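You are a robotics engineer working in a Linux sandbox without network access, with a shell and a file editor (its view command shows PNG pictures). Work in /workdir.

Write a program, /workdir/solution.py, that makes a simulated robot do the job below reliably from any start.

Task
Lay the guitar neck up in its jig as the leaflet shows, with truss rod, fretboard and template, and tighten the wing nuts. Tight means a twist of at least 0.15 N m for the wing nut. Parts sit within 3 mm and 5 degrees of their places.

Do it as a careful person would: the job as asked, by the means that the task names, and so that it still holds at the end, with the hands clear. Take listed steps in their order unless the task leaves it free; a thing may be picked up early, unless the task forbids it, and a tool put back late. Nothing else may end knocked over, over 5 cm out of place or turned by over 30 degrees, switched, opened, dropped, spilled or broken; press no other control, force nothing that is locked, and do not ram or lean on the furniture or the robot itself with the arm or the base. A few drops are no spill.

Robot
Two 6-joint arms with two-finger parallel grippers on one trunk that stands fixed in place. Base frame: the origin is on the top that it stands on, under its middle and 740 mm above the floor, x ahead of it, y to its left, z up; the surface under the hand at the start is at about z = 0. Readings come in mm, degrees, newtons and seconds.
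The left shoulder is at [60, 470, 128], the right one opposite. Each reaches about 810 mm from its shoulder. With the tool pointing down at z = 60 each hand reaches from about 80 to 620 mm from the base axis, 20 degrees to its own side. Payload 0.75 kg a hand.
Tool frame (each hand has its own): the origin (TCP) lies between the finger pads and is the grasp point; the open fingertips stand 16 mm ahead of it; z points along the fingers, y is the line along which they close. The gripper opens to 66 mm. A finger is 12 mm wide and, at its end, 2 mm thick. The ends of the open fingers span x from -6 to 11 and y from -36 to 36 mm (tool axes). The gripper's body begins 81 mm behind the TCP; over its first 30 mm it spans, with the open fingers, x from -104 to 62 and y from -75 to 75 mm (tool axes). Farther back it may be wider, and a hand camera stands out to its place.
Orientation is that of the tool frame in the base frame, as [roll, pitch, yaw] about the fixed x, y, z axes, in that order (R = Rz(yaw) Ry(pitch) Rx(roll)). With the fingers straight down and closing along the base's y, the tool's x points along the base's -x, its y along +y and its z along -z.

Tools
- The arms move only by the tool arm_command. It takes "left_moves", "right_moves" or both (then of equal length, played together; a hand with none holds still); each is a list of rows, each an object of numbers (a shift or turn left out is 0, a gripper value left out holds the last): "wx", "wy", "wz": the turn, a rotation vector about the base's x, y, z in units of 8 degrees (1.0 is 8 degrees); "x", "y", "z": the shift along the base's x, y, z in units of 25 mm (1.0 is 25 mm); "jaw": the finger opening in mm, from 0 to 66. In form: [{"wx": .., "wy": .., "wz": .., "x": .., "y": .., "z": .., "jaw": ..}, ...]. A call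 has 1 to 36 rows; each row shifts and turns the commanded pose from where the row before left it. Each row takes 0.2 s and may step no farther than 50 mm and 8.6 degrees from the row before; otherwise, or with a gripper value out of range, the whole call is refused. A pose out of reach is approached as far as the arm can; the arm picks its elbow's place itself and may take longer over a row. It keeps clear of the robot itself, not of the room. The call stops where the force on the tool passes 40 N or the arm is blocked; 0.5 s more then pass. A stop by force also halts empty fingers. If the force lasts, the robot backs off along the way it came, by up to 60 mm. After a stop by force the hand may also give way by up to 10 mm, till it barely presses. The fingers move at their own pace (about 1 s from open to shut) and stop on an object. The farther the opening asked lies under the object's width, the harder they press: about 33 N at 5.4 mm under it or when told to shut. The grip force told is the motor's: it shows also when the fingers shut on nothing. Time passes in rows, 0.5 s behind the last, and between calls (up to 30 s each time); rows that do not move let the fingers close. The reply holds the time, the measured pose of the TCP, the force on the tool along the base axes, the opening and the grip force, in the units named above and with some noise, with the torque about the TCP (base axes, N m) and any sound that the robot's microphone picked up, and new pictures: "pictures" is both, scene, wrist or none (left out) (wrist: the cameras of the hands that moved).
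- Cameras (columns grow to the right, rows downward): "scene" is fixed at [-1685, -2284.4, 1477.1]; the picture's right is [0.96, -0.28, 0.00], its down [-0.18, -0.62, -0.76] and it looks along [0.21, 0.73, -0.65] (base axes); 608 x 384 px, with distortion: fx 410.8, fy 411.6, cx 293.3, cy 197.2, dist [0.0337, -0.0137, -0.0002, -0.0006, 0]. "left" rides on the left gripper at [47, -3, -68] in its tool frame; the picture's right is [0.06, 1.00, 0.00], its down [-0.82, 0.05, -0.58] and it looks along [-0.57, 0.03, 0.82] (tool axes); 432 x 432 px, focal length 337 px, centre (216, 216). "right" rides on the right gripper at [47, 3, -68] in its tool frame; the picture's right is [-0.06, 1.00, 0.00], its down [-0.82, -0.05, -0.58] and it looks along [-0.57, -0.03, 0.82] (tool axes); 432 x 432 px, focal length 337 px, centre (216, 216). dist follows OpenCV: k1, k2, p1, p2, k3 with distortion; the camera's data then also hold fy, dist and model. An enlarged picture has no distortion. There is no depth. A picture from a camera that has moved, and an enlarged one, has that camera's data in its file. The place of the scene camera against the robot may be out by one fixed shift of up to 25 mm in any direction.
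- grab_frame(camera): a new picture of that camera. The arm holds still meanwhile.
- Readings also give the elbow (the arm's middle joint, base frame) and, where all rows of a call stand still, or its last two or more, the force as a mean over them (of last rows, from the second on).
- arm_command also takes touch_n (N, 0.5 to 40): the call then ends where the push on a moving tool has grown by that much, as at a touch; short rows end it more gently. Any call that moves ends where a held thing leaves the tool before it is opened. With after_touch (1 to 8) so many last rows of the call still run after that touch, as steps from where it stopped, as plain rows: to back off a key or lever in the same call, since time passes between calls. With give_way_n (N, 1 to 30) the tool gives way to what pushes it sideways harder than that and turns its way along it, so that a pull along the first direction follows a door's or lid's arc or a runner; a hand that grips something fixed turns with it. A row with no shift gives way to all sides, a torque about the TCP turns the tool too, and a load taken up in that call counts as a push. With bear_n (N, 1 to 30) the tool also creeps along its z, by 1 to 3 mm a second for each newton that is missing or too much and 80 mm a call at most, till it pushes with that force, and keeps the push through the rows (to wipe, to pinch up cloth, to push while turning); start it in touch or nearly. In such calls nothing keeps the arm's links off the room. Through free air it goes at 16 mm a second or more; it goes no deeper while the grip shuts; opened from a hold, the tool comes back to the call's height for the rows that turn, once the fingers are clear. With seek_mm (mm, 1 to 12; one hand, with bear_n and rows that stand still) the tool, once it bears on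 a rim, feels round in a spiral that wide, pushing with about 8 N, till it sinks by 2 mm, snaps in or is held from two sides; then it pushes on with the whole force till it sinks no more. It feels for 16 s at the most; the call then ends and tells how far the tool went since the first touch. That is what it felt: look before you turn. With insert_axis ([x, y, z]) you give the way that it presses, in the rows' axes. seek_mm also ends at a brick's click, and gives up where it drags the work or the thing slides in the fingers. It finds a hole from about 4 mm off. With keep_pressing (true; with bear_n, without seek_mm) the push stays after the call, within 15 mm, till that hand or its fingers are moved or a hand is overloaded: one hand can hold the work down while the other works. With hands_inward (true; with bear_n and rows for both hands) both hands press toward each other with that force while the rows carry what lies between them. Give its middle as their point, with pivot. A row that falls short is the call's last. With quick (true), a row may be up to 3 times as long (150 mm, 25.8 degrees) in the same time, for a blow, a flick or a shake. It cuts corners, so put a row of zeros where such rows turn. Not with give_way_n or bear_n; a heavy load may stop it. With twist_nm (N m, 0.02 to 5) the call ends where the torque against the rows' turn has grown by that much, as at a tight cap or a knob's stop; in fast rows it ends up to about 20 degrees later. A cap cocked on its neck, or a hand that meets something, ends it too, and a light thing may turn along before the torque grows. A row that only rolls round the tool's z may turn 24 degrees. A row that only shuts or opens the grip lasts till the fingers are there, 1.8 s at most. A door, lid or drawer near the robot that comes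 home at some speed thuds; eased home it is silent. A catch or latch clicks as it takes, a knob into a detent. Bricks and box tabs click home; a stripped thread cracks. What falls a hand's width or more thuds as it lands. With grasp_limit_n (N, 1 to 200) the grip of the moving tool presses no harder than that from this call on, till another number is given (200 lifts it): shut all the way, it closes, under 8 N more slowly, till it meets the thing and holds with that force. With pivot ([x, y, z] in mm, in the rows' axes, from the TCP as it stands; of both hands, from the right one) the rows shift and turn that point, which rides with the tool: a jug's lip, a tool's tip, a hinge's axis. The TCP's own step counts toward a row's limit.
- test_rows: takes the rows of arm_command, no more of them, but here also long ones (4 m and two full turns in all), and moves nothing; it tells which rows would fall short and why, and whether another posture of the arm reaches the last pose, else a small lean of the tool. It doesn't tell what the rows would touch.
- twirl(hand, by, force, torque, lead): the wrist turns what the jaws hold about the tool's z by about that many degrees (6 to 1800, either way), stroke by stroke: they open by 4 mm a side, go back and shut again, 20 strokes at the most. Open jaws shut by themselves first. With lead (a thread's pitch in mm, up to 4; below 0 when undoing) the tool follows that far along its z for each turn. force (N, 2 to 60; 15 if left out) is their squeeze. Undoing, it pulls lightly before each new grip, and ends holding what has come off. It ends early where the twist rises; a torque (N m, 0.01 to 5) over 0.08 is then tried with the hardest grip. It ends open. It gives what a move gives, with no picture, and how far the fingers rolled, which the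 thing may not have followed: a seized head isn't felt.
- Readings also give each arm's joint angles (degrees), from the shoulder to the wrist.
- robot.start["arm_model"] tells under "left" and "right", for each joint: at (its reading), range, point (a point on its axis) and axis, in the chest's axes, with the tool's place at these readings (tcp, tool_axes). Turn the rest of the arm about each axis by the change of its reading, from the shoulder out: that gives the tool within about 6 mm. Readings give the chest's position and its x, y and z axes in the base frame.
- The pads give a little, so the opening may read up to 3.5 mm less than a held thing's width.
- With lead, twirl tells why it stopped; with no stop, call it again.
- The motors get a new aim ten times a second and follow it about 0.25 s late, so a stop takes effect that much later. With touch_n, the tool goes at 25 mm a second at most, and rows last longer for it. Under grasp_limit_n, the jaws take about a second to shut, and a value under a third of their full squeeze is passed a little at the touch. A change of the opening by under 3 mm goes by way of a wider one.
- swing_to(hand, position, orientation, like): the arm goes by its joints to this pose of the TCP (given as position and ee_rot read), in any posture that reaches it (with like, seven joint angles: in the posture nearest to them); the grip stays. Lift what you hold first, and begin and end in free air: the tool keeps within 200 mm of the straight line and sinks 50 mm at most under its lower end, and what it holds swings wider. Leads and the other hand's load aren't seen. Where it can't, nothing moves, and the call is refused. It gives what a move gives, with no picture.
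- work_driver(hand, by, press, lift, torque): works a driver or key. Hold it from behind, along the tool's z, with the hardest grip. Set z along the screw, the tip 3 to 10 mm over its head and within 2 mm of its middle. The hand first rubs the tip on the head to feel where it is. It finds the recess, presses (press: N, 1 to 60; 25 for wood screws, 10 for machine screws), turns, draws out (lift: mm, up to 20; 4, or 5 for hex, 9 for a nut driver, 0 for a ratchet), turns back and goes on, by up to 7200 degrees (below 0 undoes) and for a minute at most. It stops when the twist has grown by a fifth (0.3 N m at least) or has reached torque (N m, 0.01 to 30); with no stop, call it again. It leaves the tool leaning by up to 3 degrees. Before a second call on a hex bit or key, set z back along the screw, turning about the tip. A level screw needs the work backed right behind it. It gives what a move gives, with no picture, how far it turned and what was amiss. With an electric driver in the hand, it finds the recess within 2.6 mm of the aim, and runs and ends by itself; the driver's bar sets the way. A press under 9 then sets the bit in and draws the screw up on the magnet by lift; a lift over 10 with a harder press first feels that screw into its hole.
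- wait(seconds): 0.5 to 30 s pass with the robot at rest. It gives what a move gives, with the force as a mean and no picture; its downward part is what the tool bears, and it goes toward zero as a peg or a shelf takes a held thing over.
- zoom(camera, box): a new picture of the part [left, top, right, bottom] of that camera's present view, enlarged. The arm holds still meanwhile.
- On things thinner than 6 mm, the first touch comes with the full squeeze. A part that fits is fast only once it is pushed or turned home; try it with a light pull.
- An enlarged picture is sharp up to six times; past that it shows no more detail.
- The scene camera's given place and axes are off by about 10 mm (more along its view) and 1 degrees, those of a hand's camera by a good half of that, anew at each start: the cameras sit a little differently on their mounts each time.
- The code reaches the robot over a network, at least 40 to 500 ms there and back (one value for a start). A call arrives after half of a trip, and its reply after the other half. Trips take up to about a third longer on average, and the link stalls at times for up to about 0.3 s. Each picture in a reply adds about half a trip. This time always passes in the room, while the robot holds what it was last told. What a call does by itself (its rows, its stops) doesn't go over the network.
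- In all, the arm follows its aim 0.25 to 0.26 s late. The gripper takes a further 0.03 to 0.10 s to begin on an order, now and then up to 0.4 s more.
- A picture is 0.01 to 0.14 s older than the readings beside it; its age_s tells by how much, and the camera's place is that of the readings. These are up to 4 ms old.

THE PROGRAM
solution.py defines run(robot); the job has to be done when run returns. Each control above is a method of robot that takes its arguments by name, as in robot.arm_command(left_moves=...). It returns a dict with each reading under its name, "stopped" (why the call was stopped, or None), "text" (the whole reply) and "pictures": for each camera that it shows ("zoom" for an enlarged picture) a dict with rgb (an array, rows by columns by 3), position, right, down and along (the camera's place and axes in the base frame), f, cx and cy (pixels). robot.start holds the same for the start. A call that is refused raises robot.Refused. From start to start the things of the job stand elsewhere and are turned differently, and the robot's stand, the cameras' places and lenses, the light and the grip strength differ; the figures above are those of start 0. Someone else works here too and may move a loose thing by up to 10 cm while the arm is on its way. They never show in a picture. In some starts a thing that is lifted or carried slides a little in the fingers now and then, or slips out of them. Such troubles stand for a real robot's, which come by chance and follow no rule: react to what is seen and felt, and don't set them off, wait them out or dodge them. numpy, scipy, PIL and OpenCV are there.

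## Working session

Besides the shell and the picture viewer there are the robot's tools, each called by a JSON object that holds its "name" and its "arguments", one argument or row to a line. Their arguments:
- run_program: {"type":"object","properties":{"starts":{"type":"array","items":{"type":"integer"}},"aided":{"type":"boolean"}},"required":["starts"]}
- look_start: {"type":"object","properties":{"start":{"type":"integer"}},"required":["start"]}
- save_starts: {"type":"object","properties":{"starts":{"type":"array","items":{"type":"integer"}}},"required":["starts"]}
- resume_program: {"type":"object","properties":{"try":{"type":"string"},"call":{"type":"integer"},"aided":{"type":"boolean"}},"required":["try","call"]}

Start 0 reads:
time: 0.0
left_position: [319.4, 151.6, 268.1]
left_ee_rot: [179.1, -0.8, 179.7]
left_wrist_force: [-0.1, -0.2, -0.1]
left_moment: [0.01, 0.0, 0.0]
left_width: 65.9
left_finger_force: 0.0
left_joint angles: [50.8, 12.0, 0.0, 66.7, 0.0, 102.5, 50.5]
left_elbow: [137.3, 376.1, 408.2]
right_position: [327.8, -128.8, 239.2]
right_ee_rot: [-179.1, -0.8, -179.6]
right_wrist_force: [0.0, -0.8, 0.5]
right_moment: [-0.02, -0.03, -0.03]
right_width: 66.2
right_finger_force: 0.1
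right_joint angles: [51.8, 16.1, 0.0, 66.4, 0.1, 98.7, 51.4]
right_elbow: [149.1, -356.5, 399.7]
chest position: [-0.0, 0.0, 127.9]
chest axes: [[1.0, 0.0004, 0.0], [-0.0004, 1.0, 0.0], [0.0, 0.0, 1.0]]
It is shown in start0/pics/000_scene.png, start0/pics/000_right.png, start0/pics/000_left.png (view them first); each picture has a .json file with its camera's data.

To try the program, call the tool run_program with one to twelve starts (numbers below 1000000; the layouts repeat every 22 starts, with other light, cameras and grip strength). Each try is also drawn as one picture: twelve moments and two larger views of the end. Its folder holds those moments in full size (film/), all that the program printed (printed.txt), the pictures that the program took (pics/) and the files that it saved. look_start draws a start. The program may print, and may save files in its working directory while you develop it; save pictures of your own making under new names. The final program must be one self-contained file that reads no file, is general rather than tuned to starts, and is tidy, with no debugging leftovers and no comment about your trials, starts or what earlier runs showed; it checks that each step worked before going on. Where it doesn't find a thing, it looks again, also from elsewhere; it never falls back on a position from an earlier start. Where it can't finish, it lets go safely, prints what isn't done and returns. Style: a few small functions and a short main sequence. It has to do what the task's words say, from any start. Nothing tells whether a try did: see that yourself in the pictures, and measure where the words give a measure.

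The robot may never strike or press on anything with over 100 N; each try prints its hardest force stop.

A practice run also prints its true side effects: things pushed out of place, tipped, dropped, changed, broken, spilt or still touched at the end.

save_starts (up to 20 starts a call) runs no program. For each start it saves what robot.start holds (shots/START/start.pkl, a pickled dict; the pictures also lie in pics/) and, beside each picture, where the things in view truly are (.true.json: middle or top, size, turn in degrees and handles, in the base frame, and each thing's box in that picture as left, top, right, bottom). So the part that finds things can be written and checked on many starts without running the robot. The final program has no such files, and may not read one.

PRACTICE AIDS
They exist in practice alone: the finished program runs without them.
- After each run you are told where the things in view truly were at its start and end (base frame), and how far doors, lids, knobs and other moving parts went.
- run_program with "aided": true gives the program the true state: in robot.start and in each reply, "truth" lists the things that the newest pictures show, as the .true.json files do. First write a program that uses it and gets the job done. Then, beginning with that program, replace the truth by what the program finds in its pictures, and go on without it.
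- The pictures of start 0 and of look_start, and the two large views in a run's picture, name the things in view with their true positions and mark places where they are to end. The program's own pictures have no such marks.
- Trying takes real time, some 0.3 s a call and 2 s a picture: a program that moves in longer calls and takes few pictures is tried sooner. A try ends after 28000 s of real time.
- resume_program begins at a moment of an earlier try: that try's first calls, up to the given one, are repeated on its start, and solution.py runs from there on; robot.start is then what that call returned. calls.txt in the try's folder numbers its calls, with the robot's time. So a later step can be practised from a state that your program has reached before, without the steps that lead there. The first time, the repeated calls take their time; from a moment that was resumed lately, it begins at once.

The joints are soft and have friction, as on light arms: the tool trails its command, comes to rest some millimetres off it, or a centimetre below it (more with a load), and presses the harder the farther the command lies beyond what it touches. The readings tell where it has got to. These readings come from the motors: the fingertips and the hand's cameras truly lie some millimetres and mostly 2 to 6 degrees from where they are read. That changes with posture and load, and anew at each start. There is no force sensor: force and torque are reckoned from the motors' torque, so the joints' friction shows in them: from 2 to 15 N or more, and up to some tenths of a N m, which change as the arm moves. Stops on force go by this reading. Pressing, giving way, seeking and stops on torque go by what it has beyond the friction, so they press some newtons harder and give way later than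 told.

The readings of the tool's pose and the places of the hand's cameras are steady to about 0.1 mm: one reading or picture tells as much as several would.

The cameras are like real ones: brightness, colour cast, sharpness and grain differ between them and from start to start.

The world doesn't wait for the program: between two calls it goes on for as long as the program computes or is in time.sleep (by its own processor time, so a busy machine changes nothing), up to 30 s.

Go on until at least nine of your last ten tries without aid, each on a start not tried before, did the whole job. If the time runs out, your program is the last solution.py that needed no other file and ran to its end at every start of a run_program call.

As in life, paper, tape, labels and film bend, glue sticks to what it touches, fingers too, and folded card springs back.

```bash
cd /workdir; ls -laR . | head -50; cat start0/pics/*.json; nproc; free -g; python3 -V
```

```text
.:
total 16
drwxr-xr-x  4 agent agent 4096 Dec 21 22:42 .
drwxr-xr-x 22 root  root  4096 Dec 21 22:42 ..
drwxr-xr-x  2 agent agent 4096 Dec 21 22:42 pics
drwxr-xr-x  3 agent agent 4096 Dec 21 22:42 start0

./pics:
total 8
drwxr-xr-x 2 agent agent 4096 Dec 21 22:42 .
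drwxr-xr-x 4 agent agent 4096 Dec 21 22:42 ..

./start0:
total 12
drwxr-xr-x 3 agent agent 4096 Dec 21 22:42 .
drwxr-xr-x 4 agent agent 4096 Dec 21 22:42 ..
drwxr-xr-x 2 agent agent 4096 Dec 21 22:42 pics

./start0/pics:
total 840
drwxr-xr-x 2 agent agent   4096 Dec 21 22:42 .
drwxr-xr-x 3 agent agent   4096 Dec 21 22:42 ..
-rw-r--r-- 1 agent agent    193 Jan  1  1970 000_left.json
-rw-r--r-- 1 agent agent 228412 Jan  1  1970 000_left.png
-rw-r--r-- 1 agent agent    196 Jan  1  1970 000_right.json
-rw-r--r-- 1 agent agent 226691 Jan  1  1970 000_right.png
-rw-r--r-- 1 agent agent    280 Jan  1  1970 000_scene.json
-rw-r--r-- 1 agent agent 377306 Jan  1  1970 000_scene.png
{"position": [273.6, 146.8, 336.6], "right": [-0.0532, 0.9984, 0.0176], "down": [0.8241, 0.034, 0.5655], "along": [0.564, 0.0446, -0.8246], "f": 336.8, "cx": 216.0, "cy": 216.0, "age_s": 0.038}{"position": [282.3, -125.3, 309.0], "right": [0.053, 0.9985, -0.015], "down": [0.8245, -0.0353, 0.5647], "along": [0.5633, -0.0424, -0.8251], "f": 336.8, "cx": 216.0, "cy": 216.0, "age_s": 0.031}{"position": [-1685.0, -2284.4, 1477.1], "right": [0.9611, -0.2762, 0.0], "down": [-0.1792, -0.6236, -0.7609], "along": [0.2101, 0.7313, -0.6489], "f": 410.8, "cx": 293.3, "cy": 197.2, "fy": 411.6, "dist": [0.0337, -0.0137, -0.0002, -0.0006, 0], "model": "radial", "age_s": 0.112}2
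               total        used        free      shared  buff/cache   available
Mem:               3           0           3           0           0           3
Swap:              0           0           0
Python 3.13.15
```

View /workdir/start0/pics/000_scene.png

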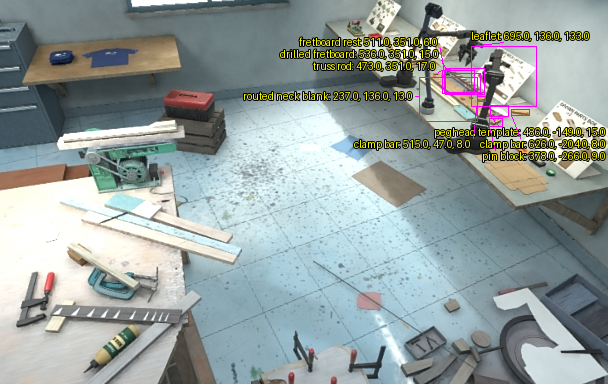

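View /workdir/start0/pics/000_right.png

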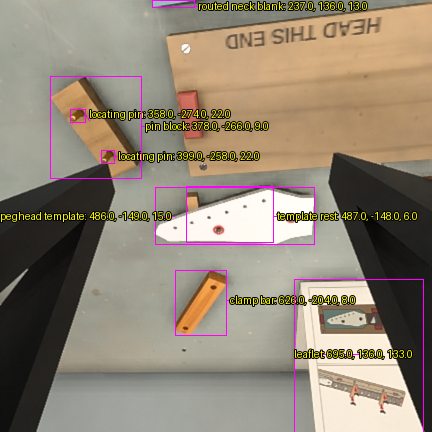

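View /workdir/start0/pics/000_left.png

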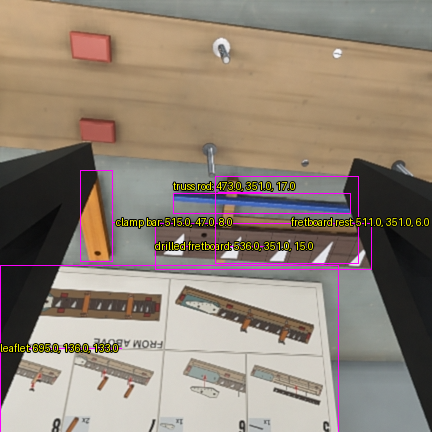

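{"name": "save_starts", "arguments": {
  "starts": [0,1,2,3,4,5,6,7,8,9,10,11,12,13,14,15,16,17,18,19]
}}

```text
shots/0: start.pkl, pics/000_scene.true.json, pics/000_right.true.json, pics/000_left.true.json
shots/1: start.pkl, pics/000_scene.true.json, pics/000_right.true.json, pics/000_left.true.json
shots/2: start.pkl, pics/000_scene.true.json, pics/000_right.true.json, pics/000_left.true.json
shots/3: start.pkl, pics/000_scene.true.json, pics/000_right.true.json, pics/000_left.true.json
shots/4: start.pkl, pics/000_scene.true.json, pics/000_right.true.json, pics/000_left.true.json
shots/5: start.pkl, pics/000_scene.true.json, pics/000_right.true.json, pics/000_left.true.json
shots/6: start.pkl, pics/000_scene.true.json, pics/000_right.true.json, pics/000_left.true.json
shots/7: start.pkl, pics/000_scene.true.json, pics/000_right.true.json, pics/000_left.true.json
shots/8: start.pkl, pics/000_scene.true.json, pics/000_right.true.json, pics/000_left.true.json
shots/9: start.pkl, pics/000_scene.true.json, pics/000_right.true.json, pics/000_left.true.json
shots/10: start.pkl, pics/000_scene.true.json, pics/000_right.true.json, pics/000_left.true.json
shots/11: start.pkl, pics/000_scene.true.json, pics/000_right.true.json, pics/000_left.true.json
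shots/12: start.pkl, pics/000_scene.true.json, pics/000_right.true.json, pics/000_left.true.json
shots/13: start.pkl, pics/000_scene.true.json, pics/000_right.true.json, pics/000_left.true.json
shots/14: start.pkl, pics/000_scene.true.json, pics/000_right.true.json, pics/000_left.true.json
shots/15: start.pkl, pics/000_scene.true.json, pics/000_right.true.json, pics/000_left.true.json
shots/16: start.pkl, pics/000_scene.true.json, pics/000_right.true.json, pics/000_left.true.json
shots/17: start.pkl, pics/000_scene.true.json, pics/000_right.true.json, pics/000_left.true.json
shots/18: start.pkl, pics/000_scene.true.json, pics/000_right.true.json, pics/000_left.true.json
shots/19: start.pkl, pics/000_scene.true.json, pics/000_right.true.json, pics/000_left.true.json
```

{"name": "look_start", "arguments": {
  "start": 1
}}

```text
time: 0.0
left_position: [347.5, 233.0, 239.7]
left_ee_rot: [179.3, -0.9, 179.9]
left_wrist_force: [0.8, -0.1, -0.3]
left_moment: [0.03, 0.03, 0.0]
left_width: 66.0
left_finger_force: 0.0
left_joint angles: [39.5, 3.4, 0.0, 83.6, 0.0, 94.2, 39.3]
left_elbow: [120.7, 422.3, 425.0]
right_position: [336.6, -101.7, 238.7]
right_ee_rot: [-179.0, -0.7, -179.4]
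right_wrist_force: [0.7, 0.2, -0.4]
right_moment: [-0.03, 0.03, 0.01]
right_width: 66.1
right_finger_force: 0.0
right_joint angles: [53.1, 22.5, 0.0, 56.7, 0.0, 102.0, 52.5]
right_elbow: [159.6, -334.2, 382.6]
chest position: [0.0, 0.1, 128.2]
chest axes: [[1.0, 0.0004, 0.0], [-0.0004, 1.0, 0.0], [0.0, 0.0, 1.0]]
pictures: runs/002_start1/pics/000_scene.png, runs/002_start1/pics/000_right.png, runs/002_start1/pics/000_left.png
```

```bash
cd /workdir; ls -R shots/0 runs; for f in shots/0/pics/*.true.json; do echo $f; python3 -c "
import json,sys
d=json.load(open('$f'))
print(type(d))
for t in (d if isinstance(d,list) else d.items()): print(t)
"; done; python3 -c "
import pickle
d=pickle.load(open('shots/0/start.pkl','rb'))
for k,v in d.items():
    if k=='pictures':
        for c,p in v.items(): print(c,{a:(b.shape if hasattr(b,'shape') and b.ndim==3 else b) for a,b in p.items()})
    else: print(k,':',v)
"
```

```text
runs:
002_start1

runs/002_start1:
pics

runs/002_start1/pics:
000_left.json
000_left.png
000_right.json
000_right.png
000_scene.json
000_scene.png

shots/0:
pics
start.pkl

shots/0/pics:
000_left.json
000_left.png
000_left.true.json
000_right.json
000_right.png
000_right.true.json
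000_scene.json
000_scene.png
000_scene.true.json
shots/0/pics/000_left.true.json
<class 'dict'>
('time_s', 0.0)
('things', [{'name': 'routed neck blank', 'centre': [237.0, 136.0, 13.0], 'size': [655.0, 84.0, 26.0], 'yaw': -89.0, 'tilt': 0, 'foot_top_z': [0.0, 26.0]}, {'name': 'truss rod', 'centre': [473.0, 351.0, 17.0], 'size': [428.0, 9.0, 9.0], 'yaw': -90.0, 'tilt': 0, 'foot_top_z': [12.0, 21.0], 'box': [173, 193, 350, 213]}, {'name': 'locating pin', 'centre': [358.0, -274.0, 22.0], 'size': [6.0, 6.0, 26.0], 'yaw': 111.0, 'tilt': 0, 'foot_top_z': [9.0, 35.0]}, {'name': 'locating pin', 'centre': [399.0, -258.0, 22.0], 'size': [6.0, 6.0, 26.0], 'yaw': 111.0, 'tilt': 0, 'foot_top_z': [9.0, 35.0]}, {'name': 'drilled fretboard', 'centre': [536.0, 351.0, 15.0], 'size': [465.0, 54.0, 6.0], 'yaw': -90.0, 'tilt': 0, 'foot_top_z': [12.0, 18.0], 'box': [155, 223, 371, 269]}, {'name': 'peghead template', 'centre': [486.0, -149.0, 15.0], 'size': [172.0, 70.0, 6.0], 'yaw': -90.0, 'tilt': 0, 'foot_top_z': [12.0, 18.0]}, {'name': 'clamp bar', 'centre': [626.0, -204.0, 8.0], 'size': [24.0, 116.0, 16.0], 'yaw': 58.0, 'tilt': 0, 'foot_top_z': [0.0, 16.0]}, {'name': 'clamp bar', 'centre': [515.0, 47.0, 8.0], 'size': [24.0, 116.0, 16.0], 'yaw': -86.0, 'tilt': 0, 'foot_top_z': [0.0, 16.0], 'box': [80, 170, 112, 261]}, {'name': 'pin block', 'centre': [378.0, -266.0, 9.0], 'size': [32.0, 90.0, 18.0], 'yaw': -69.0, 'tilt': 0, 'foot_top_z': [0.0, 18.0]}, {'name': 'template rest', 'centre': [487.0, -148.0, 6.0], 'size': [92.0, 60.0, 12.0], 'yaw': -90.0, 'tilt': 0, 'foot_top_z': [0.0, 12.0]}, {'name': 'fretboard rest', 'centre': [511.0, 351.0, 6.0], 'size': [312.0, 120.0, 12.0], 'yaw': -90.0, 'tilt': 0, 'foot_top_z': [0.0, 12.0], 'box': [215, 176, 358, 263]}, {'name': 'leaflet', 'centre': [695.0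, 136.0, 133.0], 'size': [420.0, 193.0, 265.0], 'yaw': -91.0, 'tilt': 0, 'foot_top_z': [0.0, 265.0], 'box': [0, 265, 338, 432]}])
shots/0/pics/000_right.true.json
<class 'dict'>
('time_s', 0.0)
('things', [{'name': 'routed neck blank', 'centre': [237.0, 136.0, 13.0], 'size': [655.0, 84.0, 26.0], 'yaw': -89.0, 'tilt': 0, 'foot_top_z': [0.0, 26.0], 'box': [152, 0, 194, 7]}, {'name': 'truss rod', 'centre': [473.0, 351.0, 17.0], 'size': [428.0, 9.0, 9.0], 'yaw': -90.0, 'tilt': 0, 'foot_top_z': [12.0, 21.0]}, {'name': 'locating pin', 'centre': [358.0, -274.0, 22.0], 'size': [6.0, 6.0, 26.0], 'yaw': 111.0, 'tilt': 0, 'foot_top_z': [9.0, 35.0], 'box': [70, 109, 85, 122]}, {'name': 'locating pin', 'centre': [399.0, -258.0, 22.0], 'size': [6.0, 6.0, 26.0], 'yaw': 111.0, 'tilt': 0, 'foot_top_z': [9.0, 35.0], 'box': [101, 150, 114, 163]}, {'name': 'drilled fretboard', 'centre': [536.0, 351.0, 15.0], 'size': [465.0, 54.0, 6.0], 'yaw': -90.0, 'tilt': 0, 'foot_top_z': [12.0, 18.0]}, {'name': 'peghead template', 'centre': [486.0, -149.0, 15.0], 'size': [172.0, 70.0, 6.0], 'yaw': -90.0, 'tilt': 0, 'foot_top_z': [12.0, 18.0], 'box': [155, 187, 314, 244]}, {'name': 'clamp bar', 'centre': [626.0, -204.0, 8.0], 'size': [24.0, 116.0, 16.0], 'yaw': 58.0, 'tilt': 0, 'foot_top_z': [0.0, 16.0], 'box': [175, 270, 226, 335]}, {'name': 'clamp bar', 'centre': [515.0, 47.0, 8.0], 'size': [24.0, 116.0, 16.0], 'yaw': -86.0, 'tilt': 0, 'foot_top_z': [0.0, 16.0]}, {'name': 'pin block', 'centre': [378.0, -266.0, 9.0], 'size': [32.0, 90.0, 18.0], 'yaw': -69.0, 'tilt': 0, 'foot_top_z': [0.0, 18.0], 'box': [50, 76, 141, 178]}, {'name': 'template rest', 'centre': [487.0, -148.0, 6.0], 'size': [92.0, 60.0, 12.0], 'yaw': -90.0, 'tilt': 0, 'foot_top_z': [0.0, 12.0], 'box': [186, 186, 273, 242]}, {'name': 'fretboard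 rest', 'centre': [511.0, 351.0, 6.0], 'size': [312.0, 120.0, 12.0], 'yaw': -90.0, 'tilt': 0, 'foot_top_z': [0.0, 12.0]}, {'name': 'leaflet', 'centre': [695.0, 136.0, 133.0], 'size': [420.0, 193.0, 265.0], 'yaw': -91.0, 'tilt': 0, 'foot_top_z': [0.0, 265.0], 'box': [294, 279, 423, 432]}])
shots/0/pics/000_scene.true.json
<class 'dict'>
('time_s', 0.0)
('things', [{'name': 'routed neck blank', 'centre': [237.0, 136.0, 13.0], 'size': [655.0, 84.0, 26.0], 'yaw': -89.0, 'tilt': 0, 'foot_top_z': [0.0, 26.0], 'box': [419, 77, 477, 121]}, {'name': 'truss rod', 'centre': [473.0, 351.0, 17.0], 'size': [428.0, 9.0, 9.0], 'yaw': -90.0, 'tilt': 0, 'foot_top_z': [12.0, 21.0], 'box': [442, 70, 474, 93]}, {'name': 'locating pin', 'centre': [358.0, -274.0, 22.0], 'size': [6.0, 6.0, 26.0], 'yaw': 111.0, 'tilt': 0, 'foot_top_z': [9.0, 35.0]}, {'name': 'locating pin', 'centre': [399.0, -258.0, 22.0], 'size': [6.0, 6.0, 26.0], 'yaw': 111.0, 'tilt': 0, 'foot_top_z': [9.0, 35.0]}, {'name': 'drilled fretboard', 'centre': [536.0, 351.0, 15.0], 'size': [465.0, 54.0, 6.0], 'yaw': -90.0, 'tilt': 0, 'foot_top_z': [12.0, 18.0], 'box': [445, 68, 484, 94]}, {'name': 'peghead template', 'centre': [486.0, -149.0, 15.0], 'size': [172.0, 70.0, 6.0], 'yaw': -90.0, 'tilt': 0, 'foot_top_z': [12.0, 18.0], 'box': [490, 105, 508, 116]}, {'name': 'clamp bar', 'centre': [626.0, -204.0, 8.0], 'size': [24.0, 116.0, 16.0], 'yaw': 58.0, 'tilt': 0, 'foot_top_z': [0.0, 16.0], 'box': [511, 109, 529, 115]}, {'name': 'clamp bar', 'centre': [515.0, 47.0, 8.0], 'size': [24.0, 116.0, 16.0], 'yaw': -86.0, 'tilt': 0, 'foot_top_z': [0.0, 16.0], 'box': [477, 96, 485, 101]}, {'name': 'pin block', 'centre': [378.0, -266.0, 9.0], 'size': [32.0, 90.0, 18.0], 'yaw': -69.0, 'tilt': 0, 'foot_top_z': [0.0, 18.0], 'box': [489, 118, 502,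 126]}, {'name': 'template rest', 'centre': [487.0, -148.0, 6.0], 'size': [92.0, 60.0, 12.0], 'yaw': -90.0, 'tilt': 0, 'foot_top_z': [0.0, 12.0]}, {'name': 'fretboard rest', 'centre': [511.0, 351.0, 6.0], 'size': [312.0, 120.0, 12.0], 'yaw': -90.0, 'tilt': 0, 'foot_top_z': [0.0, 12.0], 'box': [444, 73, 480, 92]}, {'name': 'leaflet', 'centre': [695.0, 136.0, 133.0], 'size': [420.0, 193.0, 265.0], 'yaw': -91.0, 'tilt': 0, 'foot_top_z': [0.0, 265.0], 'box': [471, 46, 536, 106]}])
stopped : None
text : time: 0.0
left_position: [319.4, 151.6, 268.1]
left_ee_rot: [179.1, -0.8, 179.7]
left_wrist_force: [-0.1, -0.2, -0.1]
left_moment: [0.01, 0.0, 0.0]
left_width: 65.9
left_finger_force: 0.0
left_joint angles: [50.8, 12.0, 0.0, 66.7, 0.0, 102.5, 50.5]
left_elbow: [137.3, 376.1, 408.2]
right_position: [327.8, -128.8, 239.2]
right_ee_rot: [-179.1, -0.8, -179.6]
right_wrist_force: [0.0, -0.8, 0.5]
right_moment: [-0.02, -0.03, -0.03]
right_width: 66.2
right_finger_force: 0.1
right_joint angles: [51.8, 16.1, 0.0, 66.4, 0.1, 98.7, 51.4]
right_elbow: [149.1, -356.5, 399.7]
chest position: [-0.0, 0.0, 127.9]
chest axes: [[1.0, 0.0004, 0.0], [-0.0004, 1.0, 0.0], [0.0, 0.0, 1.0]]
time : 0.0
left_position : [319.4, 151.6, 268.1]
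left_ee_rot : [179.1, -0.8, 179.7]
left_wrist_force : [-0.1, -0.2, -0.1]
left_moment : [0.01, 0.0, 0.0]
left_width : 65.9
left_finger_force : 0.0
left_joint angles : [50.8, 12.0, 0.0, 66.7, 0.0, 102.5, 50.5]
left_elbow : [137.3, 376.1, 408.2]
right_position : [327.8, -128.8, 239.2]
right_ee_rot : [-179.1, -0.8, -179.6]
right_wrist_force : [0.0, -0.8, 0.5]
right_moment : [-0.02, -0.03, -0.03]
right_width : 66.2
right_finger_force : 0.1
right_joint angles : [51.8, 16.1, 0.0, 66.4, 0.1, 98.7, 51.4]
right_elbow : [149.1, -356.5, 399.7]
chest position : [-0.0, 0.0, 127.9]
chest axes : [[1.0, 0.0004, 0.0], [-0.0004, 1.0, 0.0], [0.0, 0.0, 1.0]]
scene {'position': array([-1685. , -2284.4,  1477.1]), 'right': array([ 0.9611, -0.2762,  0.    ]), 'down': array([-0.1792, -0.6236, -0.7609]), 'along': array([ 0.2101,  0.7313, -0.6489]), 'f': 410.8, 'cx': 293.3, 'cy': 197.2, 'fy': 411.6, 'dist': array([ 0.0337, -0.0137, -0.0002, -0.0006,  0.    ]), 'model': 'radial', 'age_s': 0.112, 'rgb': (384, 608, 3)}
right {'position': array([ 282.3, -125.3,  309. ]), 'right': array([ 0.053 ,  0.9985, -0.015 ]), 'down': array([ 0.8245, -0.0353,  0.5647]), 'along': array([ 0.5633, -0.0424, -0.8251]), 'f': 336.8, 'cx': 216.0, 'cy': 216.0, 'age_s': 0.031, 'rgb': (432, 432, 3)}
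left {'position': array([273.6, 146.8, 336.6]), 'right': array([-0.0532,  0.9984,  0.0176]), 'down': array([0.8241, 0.034 , 0.5655]), 'along': array([ 0.564 ,  0.0446, -0.8246]), 'f': 336.8, 'cx': 216.0, 'cy': 216.0, 'age_s': 0.038, 'rgb': (432, 432, 3)}
arm_model : {'left': {'at': [50.83, 12.02, 0.0, 66.7, 0.05, 102.47, 50.46], 'range': [[-175.0, 175.0], [-104.0, 70.0], [0.0, 0.0], [2.0, 178.0], [-175.0, 175.0], [-105.0, 126.0], [-175.0, 175.0]], 'point': [[60.0, 470.0, -48.0], [60.0, 470.0, 0.0], [60.0, 470.0, 0.0], [136.2, 376.4, 281.1], [260.1, 224.3, 320.2], [322.1, 148.3, 339.7], [320.6, 149.9, 235.0]], 'axis': [[0.0, 0.0, -1.0], [0.7753, 0.6316, 0.0], [0.0, 0.0, 0.0], [0.7753, 0.6316, 0.0], [-0.6194, 0.7603, -0.1956], [0.7754, 0.6315, -0.0009], [0.0138, -0.0156, 0.9998]], 'slides': [False, False, False, False, False, False, False], 'tcp': [319.4, 151.4, 140.0], 'tool_axes': [[-0.9999, 0.0057, 0.0131], [0.0059, 0.9999, 0.0156], [-0.013, 0.0156, -0.9998]]}, 'right': {'at': [51.84, 16.11, 0.0, 66.41, 0.1, 98.71, 51.39], 'range': [[-175.0, 175.0], [-104.0, 70.0], [0.0, 0.0], [2.0, 178.0], [-175.0, 175.0], [-105.0, 126.0], [-175.0, 175.0]], 'point': [[60.0, -470.0, -48.0], [60.0, -470.0, 0.0], [60.0, -470.0, 0.0], [146.8, -359.6, 271.7], [269.3, -203.6, 297.7], [330.6, -125.7, 310.8], [329.1, -127.3, 206.0]], 'axis': [[0.0, 0.0, 1.0], [-0.7862, 0.6179, 0.0], [0.0, 0.0, 0.0], [-0.7862, 0.6179, 0.0], [0.6127, 0.7796, 0.1301], [-0.7864, 0.6177, 0.0017], [-0.0146, -0.0158, -0.9998]], 'slides': [False, False, False, False, False, False, False], 'tcp': [327.8, -128.9, 111.1], 'tool_axes': [[-0.9999, -0.0072, 0.0139], [-0.0074, 0.9998, -0.0157], [-0.0138, -0.0158, -0.9998]]}}
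```

View /workdir/runs/002_start1/pics/000_scene.png

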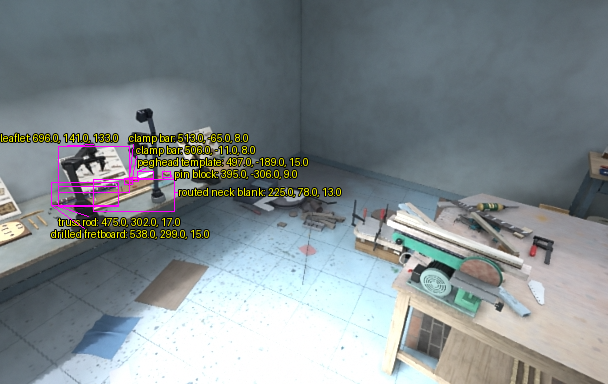

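```bash
cd /workdir; cat > tab.py <<'E'
import json,sys,pickle
from collections import defaultdict
T=defaultdict(list)
import glob,os
for s in sorted(int(os.path.basename(p)) for p in glob.glob('shots/*')):
    d=json.load(open(f'shots/{s}/pics/000_scene.true.json'))
    seen=defaultdict(int)
    for t in d['things']:
        seen[t['name']]+=1
        T[t['name']+str(seen[t['name']])].append((s,t['centre'],t['size'],t['yaw'],{k:v for k,v in t.items() if k not in('name','centre','size','yaw','tilt','foot_top_z','box')}))
for k,v in T.items():
    print(k)
    print('  '+' | '.join(f"{s}:{int(c[0])},{int(c[1])},{int(c[2])} y{int(y)}"+(f" {e}" if e else '') for s,c,z,y,e in v))
    print('  sizes',set(tuple(z) for s,c,z,y,e in v))
E
python3 tab.py
python3 - <<'E'
from PIL import Image
ims=[]
W=Image.new('RGB',(432*4,432*3))
for i in range(6):
    for j,c in enumerate(['right','left']):
        W.paste(Image.open(f'/workdir/shots/{i}/pics/000_{c}.png'),(((i%2)*2+j)*432,(i//2)*432))
W.save('/workdir/pics/m0.png')
E
```

```text
routed neck blank1
  0:237,136,13 y-89 | 1:225,78,13 y-92 | 2:227,-75,13 y-87 | 3:174,-31,13 y-95 | 4:189,-27,13 y-90 | 5:192,-41,13 y-77 | 6:182,-6,13 y-97 | 7:215,145,13 y-93 | 8:171,-18,13 y94 | 9:151,-5,13 y96 | 10:236,-42,13 y-91 | 11:231,-6,13 y-90 | 12:155,74,13 y81 | 13:178,5,13 y-79 | 14:182,24,13 y102 | 15:219,-86,13 y-94 | 16:240,54,13 y-90 | 17:145,-12,13 y89 | 18:136,34,13 y86 | 19:155,-63,13 y-88
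  sizes {(655.0, 84.0, 26.0)}
truss rod1
  0:473,351,17 y-90 | 1:475,302,17 y-92 | 2:459,142,17 y-90 | 3:474,230,17 y-93 | 4:418,136,17 y-89 | 5:467,241,17 y-88 | 6:455,321,17 y-89 | 7:468,236,17 y-88 | 8:461,125,17 y-88 | 9:474,150,17 y-93 | 10:465,126,17 y-85 | 11:481,157,17 y-90 | 12:467,125,17 y-85 | 13:474,344,17 y-91 | 14:458,227,17 y-88 | 15:467,189,17 y-89 | 16:462,248,17 y-87 | 17:465,130,17 y-90 | 18:475,140,17 y-91 | 19:425,133,17 y-92
  sizes {(428.0, 9.0, 9.0)}
locating pin1
  0:358,-274,22 y111 | 1:373,-303,22 y83 | 2:388,-433,22 y91 | 6:373,-242,22 y115 | 11:405,-450,22 y106 | 12:378,-461,22 y84
  sizes {(6.0, 6.0, 26.0)}
locating pin2
  0:399,-258,22 y111 | 1:417,-308,22 y83
  sizes {(6.0, 6.0, 26.0)}
drilled fretboard1
  0:536,351,15 y-90 | 1:538,299,15 y-92 | 2:522,142,15 y-90 | 3:537,226,15 y-93 | 4:481,137,15 y-89 | 5:530,243,15 y-88 | 6:518,322,15 y-89 | 7:531,238,15 y-88 | 8:524,127,15 y-88 | 9:536,146,15 y-93 | 10:528,130,15 y-85 | 11:544,157,15 y-90 | 12:530,129,15 y-85 | 13:537,343,15 y-91 | 14:521,228,15 y-88 | 15:530,190,15 y-89 | 16:525,251,15 y-87 | 17:528,130,15 y-90 | 18:538,138,15 y-91 | 19:488,131,15 y-92
  sizes {(465.0, 54.0, 6.0)}
peghead template1
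  0:486,-149,15 y-90 | 1:497,-189,15 y-89 | 2:495,-343,15 y-87 | 3:554,-281,15 y-76 | 4:459,-271,15 y-84 | 5:550,-289,15 y-105 | 6:498,-146,15 y-114 | 7:560,-280,15 y-69 | 8:568,-348,15 y-106 | 9:555,-386,15 y-115 | 10:493,-363,15 y-89 | 11:556,-362,15 y-112 | 12:502,-356,15 y-90 | 13:517,-189,15 y-101 | 14:494,-303,15 y-94 | 15:532,-321,15 y-83 | 16:507,-262,15 y-77 | 17:509,-342,15 y-111 | 18:546,-385,15 y-56 | 19:504,-382,15 y-83
  sizes {(172.0, 70.0, 6.0)}
clamp bar1
  0:626,-204,8 y58 | 1:506,-11,8 y-96 | 2:514,-152,8 y-87 | 3:510,-55,8 y-93 | 4:460,-140,8 y-92 | 5:504,-66,8 y-89 | 6:505,34,8 y-94 | 7:517,-70,8 y-87 | 8:508,-162,8 y-93 | 9:507,-117,8 y-92 | 10:495,-181,8 y-130 | 11:515,-162,8 y-82 | 12:489,-189,8 y18 | 13:509,73,8 y-84 | 14:514,-68,8 y-78 | 15:526,-98,8 y-104 | 16:523,-94,8 y154 | 17:508,-157,8 y-95 | 18:257,-12,8 y150 | 19:463,-148,8 y-81
  sizes {(24.0, 116.0, 16.0)}
clamp bar2
  0:515,47,8 y-86 | 1:513,-65,8 y-90 | 2:553,-213,8 y102 | 3:514,-125,8 y78 | 4:574,-353,8 y-11 | 5:511,-127,8 y-99 | 6:520,-16,8 y-84 | 7:510,-116,8 y-89 | 8:513,-215,8 y-90 | 9:507,-194,8 y-84 | 10:611,-349,8 y174 | 11:506,-230,8 y-87 | 12:658,-300,8 y155 | 13:509,-49,8 y-94 | 14:589,-221,8 y168 | 15:519,-160,8 y-91 | 16:611,-248,8 y175 | 17:260,-146,8 y178 | 18:515,-246,8 y-95 | 19:466,-227,8 y-96
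  sizes {(24.0, 116.0, 16.0)}
pin block1
  0:378,-266,9 y-69 | 1:395,-306,9 y-97 | 2:366,-433,9 y-89 | 3:320,-359,9 y-87 | 4:275,-469,9 y-92 | 5:390,-351,9 y-84 | 6:353,-252,9 y-65 | 7:233,-302,9 y-115 | 8:334,-463,9 y-80 | 9:340,-484,9 y-63 | 10:298,-468,9 y-73 | 11:384,-456,9 y-74 | 12:400,-463,9 y-96 | 13:361,-221,9 y-90 | 14:323,-357,9 y-101 | 15:390,-431,9 y-79 | 16:372,-353,9 y-97 | 17:335,-457,9 y-113 | 18:383,-442,9 y-100 | 19:295,-461,9 y-100
  sizes {(32.0, 90.0, 18.0)}
template rest1
  0:487,-148,6 y-90 | 1:498,-188,6 y-89 | 4:460,-270,6 y-84 | 5:551,-288,6 y-105 | 6:499,-145,6 y-114 | 10:494,-362,6 y-89 | 11:557,-361,6 y-112 | 12:503,-355,6 y-90 | 15:532,-320,6 y-83 | 16:508,-261,6 y-77 | 17:511,-341,6 y-111
  sizes {(92.0, 60.0, 12.0)}
fretboard rest1
  0:511,351,6 y-90 | 1:513,300,6 y-92 | 2:497,142,6 y-90 | 3:512,227,6 y-93 | 4:456,136,6 y-89 | 5:505,242,6 y-88 | 6:493,322,6 y-89 | 7:506,237,6 y-88 | 8:499,126,6 y-88 | 9:512,147,6 y-93 | 10:503,128,6 y-85 | 11:519,157,6 y-90 | 13:512,343,6 y-91 | 14:496,228,6 y-88 | 15:505,189,6 y-89 | 16:500,250,6 y-87 | 17:503,130,6 y-90 | 18:513,139,6 y-91 | 19:463,132,6 y-92
  sizes {(312.0, 120.0, 12.0)}
leaflet1
  0:695,136,133 y-91 | 1:696,141,133 y-91 | 2:698,73,133 y-89 | 3:692,72,133 y-90 | 4:646,7,133 y-90 | 5:696,55,133 y-88 | 6:699,166,133 y-90 | 7:691,51,133 y-91 | 8:697,-8,133 y-91 | 9:692,-30,133 y-90 | 10:692,-30,133 y-90 | 11:692,-30,133 y-90 | 12:691,770,133 y-90 | 13:507,-720,133 y-90 | 14:692,70,133 y-90 | 15:698,43,133 y-90 | 16:694,88,133 y-88 | 17:692,-30,133 y-90 | 18:692,-30,133 y-90 | 19:642,-23,133 y-90
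  sizes {(420.0, 193.0, 265.0)}
upper cross brace1
  2:368,505,8 y0 | 7:368,605,8 y0 | 12:368,505,8 y0 | 18:368,505,8 y0
  sizes {(194.0, 8.0, 16.0)}
lower cross brace1
  7:368,655,8 y0 | 12:368,555,8 y0
  sizes {(194.0, 8.0, 16.0)}
wing nut1
  9:357,337,9 y167 | 12:429,450,9 y-179 | 17:608,231,9 y64
  sizes {(34.0, 14.0, 18.0)}
wing nut2
  9:481,437,9 y-60
  sizes {(34.0, 14.0, 18.0)}
wing nut3
  9:301,410,9 y-162
  sizes {(34.0, 14.0, 18.0)}
wing nut4
  9:341,455,9 y33
  sizes {(34.0, 14.0, 18.0)}
straight brace1
  12:518,520,8 y-90
  sizes {(140.0, 8.0, 15.0)}
ukulele end block1
  12:448,1010,29 y-90
  sizes {(52.0, 14.0, 58.0)}
string pack1
  13:318,-610,9 y-93
  sizes {(92.0, 54.0, 17.0)}
leaflet2
  13:694,188,133 y-92
  sizes {(420.0, 193.0, 265.0)}
```

{"name": "save_starts", "arguments": {
  "starts": [20,21,22,23,44]
}}

```text
shots/20: start.pkl, pics/000_scene.true.json, pics/000_right.true.json, pics/000_left.true.json
shots/21: start.pkl, pics/000_scene.true.json, pics/000_right.true.json, pics/000_left.true.json
shots/22: start.pkl, pics/000_scene.true.json, pics/000_right.true.json, pics/000_left.true.json
shots/23: start.pkl, pics/000_scene.true.json, pics/000_right.true.json, pics/000_left.true.json
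shots/44: start.pkl, pics/000_scene.true.json, pics/000_right.true.json, pics/000_left.true.json
```

View /workdir/pics/m0.png

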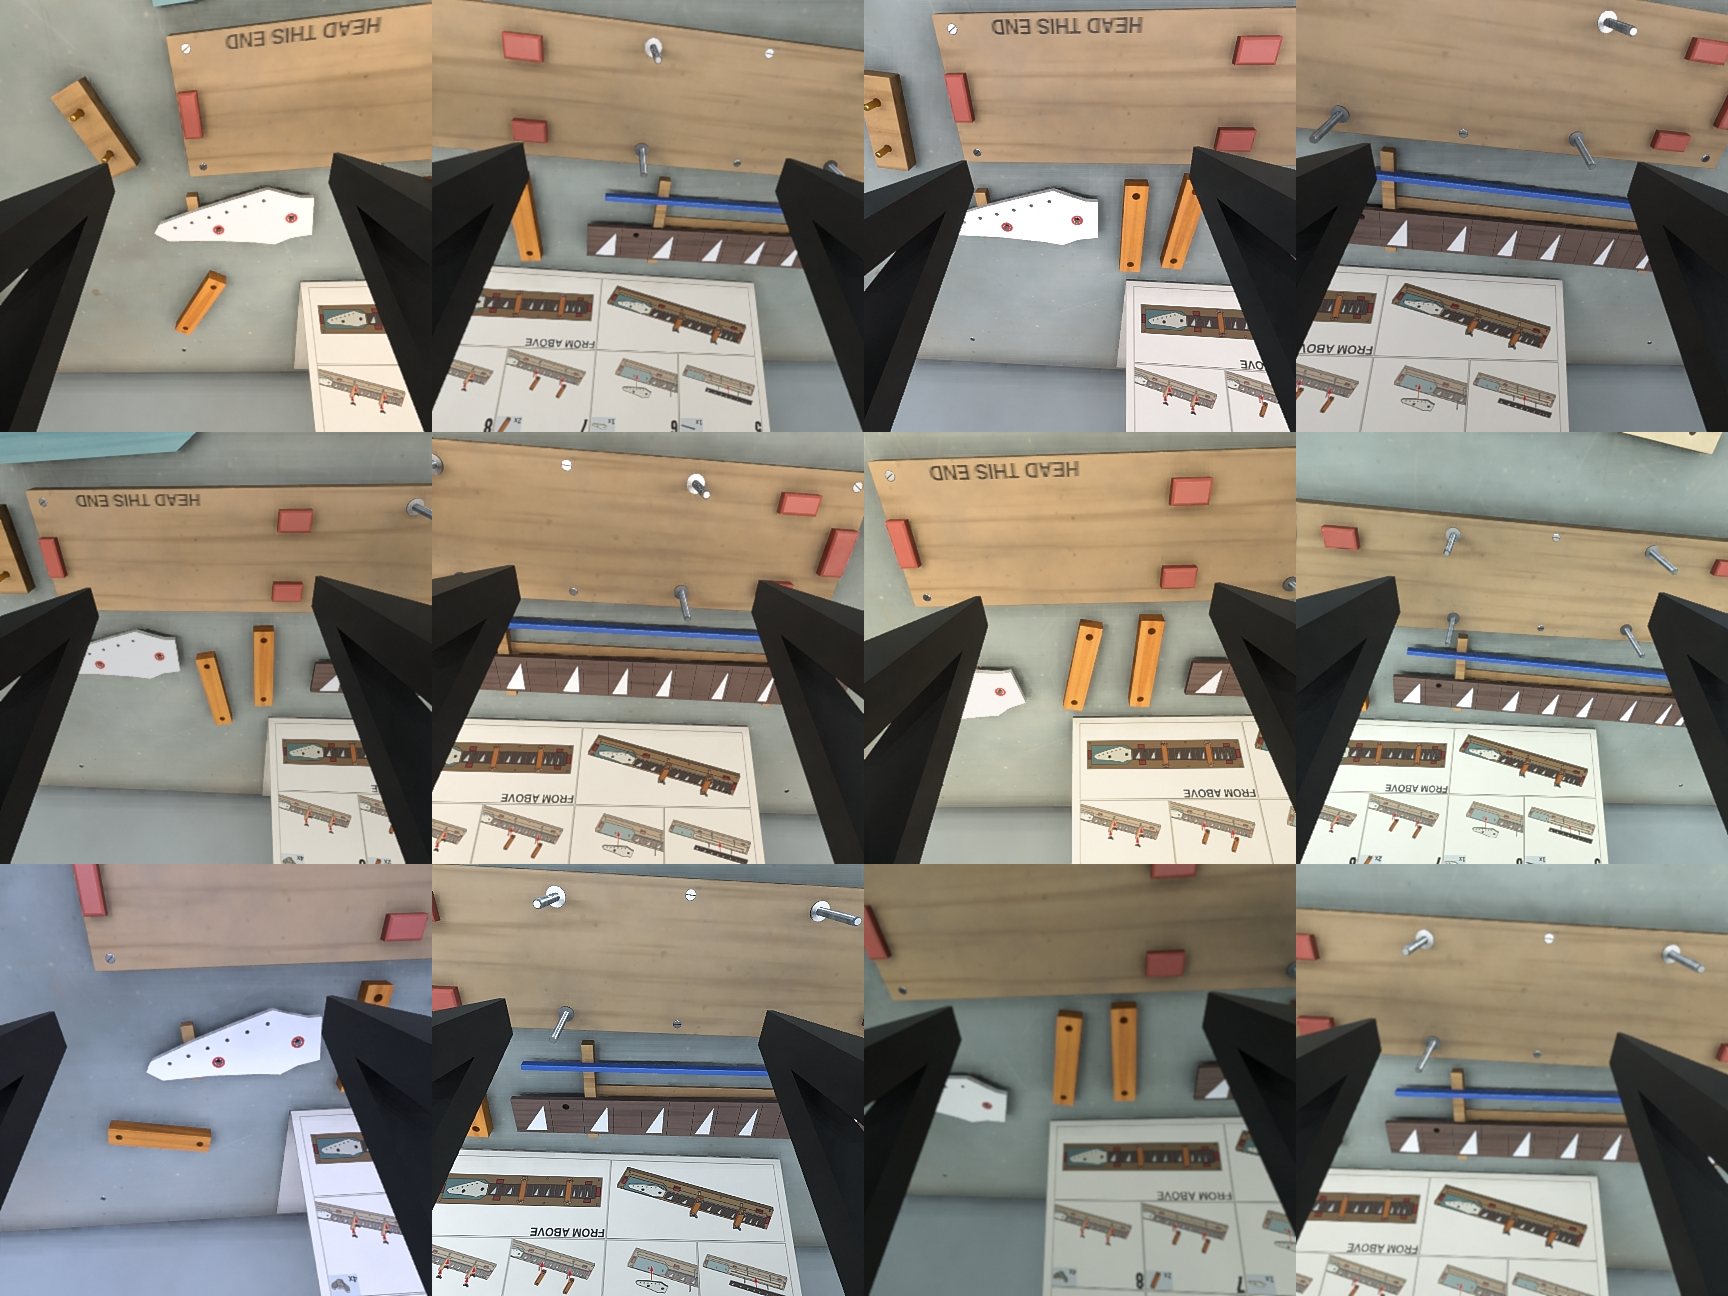

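```bash
cd /workdir; cat > solution.py <<'E'
import numpy as np, pickle
from scipy.spatial.transform import Rotation as Rot
from PIL import Image
DOWN=np.diag([-1.,1,-1])
def rz(a): return Rot.from_euler('z',a,degrees=True).as_matrix()
def ry(a): return Rot.from_euler('y',a,degrees=True).as_matrix()
def run(robot):
    st=dict(robot.start)
    cmd={h:(np.array(st[h+'_position']),Rot.from_euler('xyz',st[h+'_ee_rot'],degrees=True).as_matrix()) for h in('left','right')}
    log=[]
    def move(h,p,R,**k):
        p0,R0=cmd[h]; d=np.array(p,float)-p0; w=Rot.from_matrix(R@R0.T).as_rotvec(degrees=True)
        n=int(max(1,np.ceil(np.linalg.norm(d)/30),np.ceil(np.linalg.norm(w)/6)))
        row=dict(zip(('x','y','z','wx','wy','wz'),map(float,[*(d/n/25),*(w/n/8)])))
        r=robot.arm_command(**{h+'_moves':[row]*n},**k); cmd[h]=(np.array(p,float),R)
        print(h,'cmd',p,np.round(Rot.from_matrix(R).as_euler('xyz',degrees=True),1)); print(r['text']); log.append(r)
        return r
    r=move('left',[400,136,300],ry(-25)@DOWN,pictures='wrist')
    r=robot.zoom(camera='left',box=[0,0,432,432]); print(r['text'],{k:(v if k!='rgb' else v.shape) for k,v in r['pictures']['zoom'].items()})
    for b in ([40,0,216,176],[216,0,392,176],[40,150,216,326],[216,150,392,326]):
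        r=robot.zoom(camera='left',box=b); print(r['text'],{k:(v if k!='rgb' else v.shape) for k,v in r['pictures']['zoom'].items()})
    r=move('left',[300,300,330],ry(30)@DOWN,pictures='wrist')
    r=move('right',[300,-150,330],ry(30)@DOWN,pictures='wrist')
    r=move('left',[250,450,330],ry(30)@DOWN,pictures='wrist')
    r=move('right',[250,50,330],ry(30)@DOWN,pictures='wrist')
    r=robot.zoom(camera='scene',box=[400,0,608,180])
    pickle.dump(log,open('log.pkl','wb'))
E
```

```text
(no output)
```

{"name": "run_program", "arguments": {
  "starts": [0],
  "aided": true
}}

```text
start 0: the program ran to its end; ended at 10 s after 11 calls; force stops 0; side effects: none; picture: runs/004_start0/film.png
truly, at the start (base frame, mm): routed neck blank middle [237.0, 136.0, 13.0], turned -89.0 degrees; truss rod middle [473.0, 351.0, 17.0], turned -90.0 degrees; locating pin middle [358.0, -274.0, 22.0], turned 111.0 degrees; locating pin middle [399.0, -258.0, 22.0], turned 111.0 degrees; drilled fretboard middle [536.0, 351.0, 15.0], turned -90.0 degrees; peghead template middle [486.0, -149.0, 15.0], turned -90.0 degrees; clamp bar middle [626.0, -204.0, 8.0], turned 58.0 degrees; clamp bar middle [515.0, 47.0, 8.0], turned -86.0 degrees; pin block middle [378.0, -266.0, 9.0], turned -69.0 degrees; template rest middle [487.0, -148.0, 6.0], turned -90.0 degrees; fretboard rest middle [511.0, 351.0, 6.0], turned -90.0 degrees; leaflet middle [695.0, 136.0, 133.0], turned -91.0 degrees
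truly, at the end (base frame, mm): routed neck blank middle [237.0, 136.0, 13.0], turned -89.0 degrees; truss rod middle [473.0, 351.0, 17.0], turned -90.0 degrees; locating pin middle [358.0, -274.0, 22.0], turned 111.0 degrees; locating pin middle [399.0, -258.0, 22.0], turned 111.0 degrees; drilled fretboard middle [536.0, 351.0, 15.0], turned -90.0 degrees; peghead template middle [486.0, -149.0, 15.0], turned -90.0 degrees; clamp bar middle [626.0, -204.0, 8.0], turned 58.0 degrees; clamp bar middle [515.0, 47.0, 8.0], turned -86.0 degrees; wing nut middle [348.0, 555.0, 9.0], turned 33.0 degrees; wing nut middle [112.0, 321.0, 9.0], turned -8.0 degrees; wing nut middle [402.0, 608.0, 9.0], turned 106.0 degrees; wing nut middle [184.0, 530.0, 9.0], turned -43.0 degrees; pin block middle [378.0, -266.0, 9.0], turned -69.0 degrees; template rest middle [487.0, -148.0, 6.0], turned -90.0 degrees; fretboard rest middle [511.0, 351.0, 6.0], turned -90.0 degrees; upper cross brace middle [368.0, 705.0, 8.0], turned 0.0 degrees
orce: [6.2, -4.1, 3.5]
left_moment: [0.11, -0.02, 0.06]
left_width: 65.9
left_finger_force: 0.1
left_joint angles: [30.6, 7.7, 0.0, 64.8, 13.7, 125.6, 37.3]
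left_elbow: [146.5, 418.8, 417.3]
right_position: [306.4, -142.3, 303.4]
right_ee_rot: [179.8, -20.7, 180.0]
right_wrist_force: [-7.5, -8.0, -7.3]
right_moment: [0.19, -0.19, -0.01]
right_width: 66.2
right_finger_force: 0.0
right_joint angles: [45.9, 24.2, 0.0, 43.6, 18.3, 125.3, 54.8]
right_elbow: [182.4, -342.3, 374.0]
right hand out of reach, approached as far as the arm can: row 4 (row 4: joint 5 at its end (1 is at the shoulder); short by 11.0 mm and 3.0 degrees)
right joints allow a turn about the tool's z of: [120.0, -230.0]
chest position: [-0.0, 0.0, 127.9]
chest axes: [[1.0, 0.0, 0.0], [0.0, 1.0, 0.0], [0.0, 0.0, 1.0]]
left cmd [250, 450, 330] [180. -30. 180.]
time: 8.5
left_position: [267.6, 423.4, 324.4]
left_ee_rot: [-179.0, -21.5, -179.8]
left_wrist_force: [4.4, -0.7, 3.6]
left_moment: [-0.02, -0.05, 0.06]
left_width: 65.9
left_finger_force: 0.1
left_joint angles: [8.7, -12.3, 0.0, 87.6, 5.2, 125.8, 11.2]
left_elbow: [52.8, 468.3, 432.0]
right_position: [306.5, -142.1, 303.6]
right_ee_rot: [179.7, -20.7, 180.0]
right_wrist_force: [-7.2, -6.3, -6.3]
right_moment: [0.21, -0.21, -0.04]
right_width: 66.2
right_finger_force: 0.0
right_joint angles: [45.9, 24.3, 0.0, 43.5, 18.4, 125.3, 54.8]
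right_elbow: [181.9, -343.8, 378.0]
left joints allow a turn about the tool's z of: [0.0, 0.0]
chest position: [-0.0, 0.0, 127.9]
chest axes: [[1.0, 0.0, 0.0], [0.0, 1.0, 0.0], [0.0, 0.0, 1.0]]
right cmd [250, 50, 330] [180. -30. 180.]
time: 9.4
left_position: [266.6, 424.2, 324.4]
left_ee_rot: [-178.9, -21.5, -179.9]
left_wrist_force: [3.5, -0.8, 2.4]
left_moment: [0.02, -0.02, 0.07]
left_width: 65.9
left_finger_force: 0.0
left_joint angles: [8.5, -12.6, 0.0, 87.8, 5.2, 125.8, 11.1]
left_elbow: [53.7, 472.0, 434.8]
right_position: [307.0, -134.0, 301.0]
right_ee_rot: [179.6, -20.6, 179.4]
right_wrist_force: [-7.0, -8.4, -8.5]
right_moment: [0.38, -0.3, -0.12]
right_width: 66.2
right_finger_force: 0.0
right_joint angles: [46.5, 25.7, 0.0, 41.6, 18.8, 125.2, 56.3]
right_elbow: [185.8, -336.5, 369.7]
right hand out of reach, approached as far as the arm can: row 1 (row 1: joint 5 at its end (1 is at the shoulder); short by 19.0 mm and 0.0 degrees)
right joints allow a turn about the tool's z of: [110.0, -230.0]
chest position: [-0.0, 0.0, 127.9]
chest axes: [[1.0, 0.0, 0.0], [0.0, 1.0, 0.0], [0.0, 0.0, 1.0]]
```

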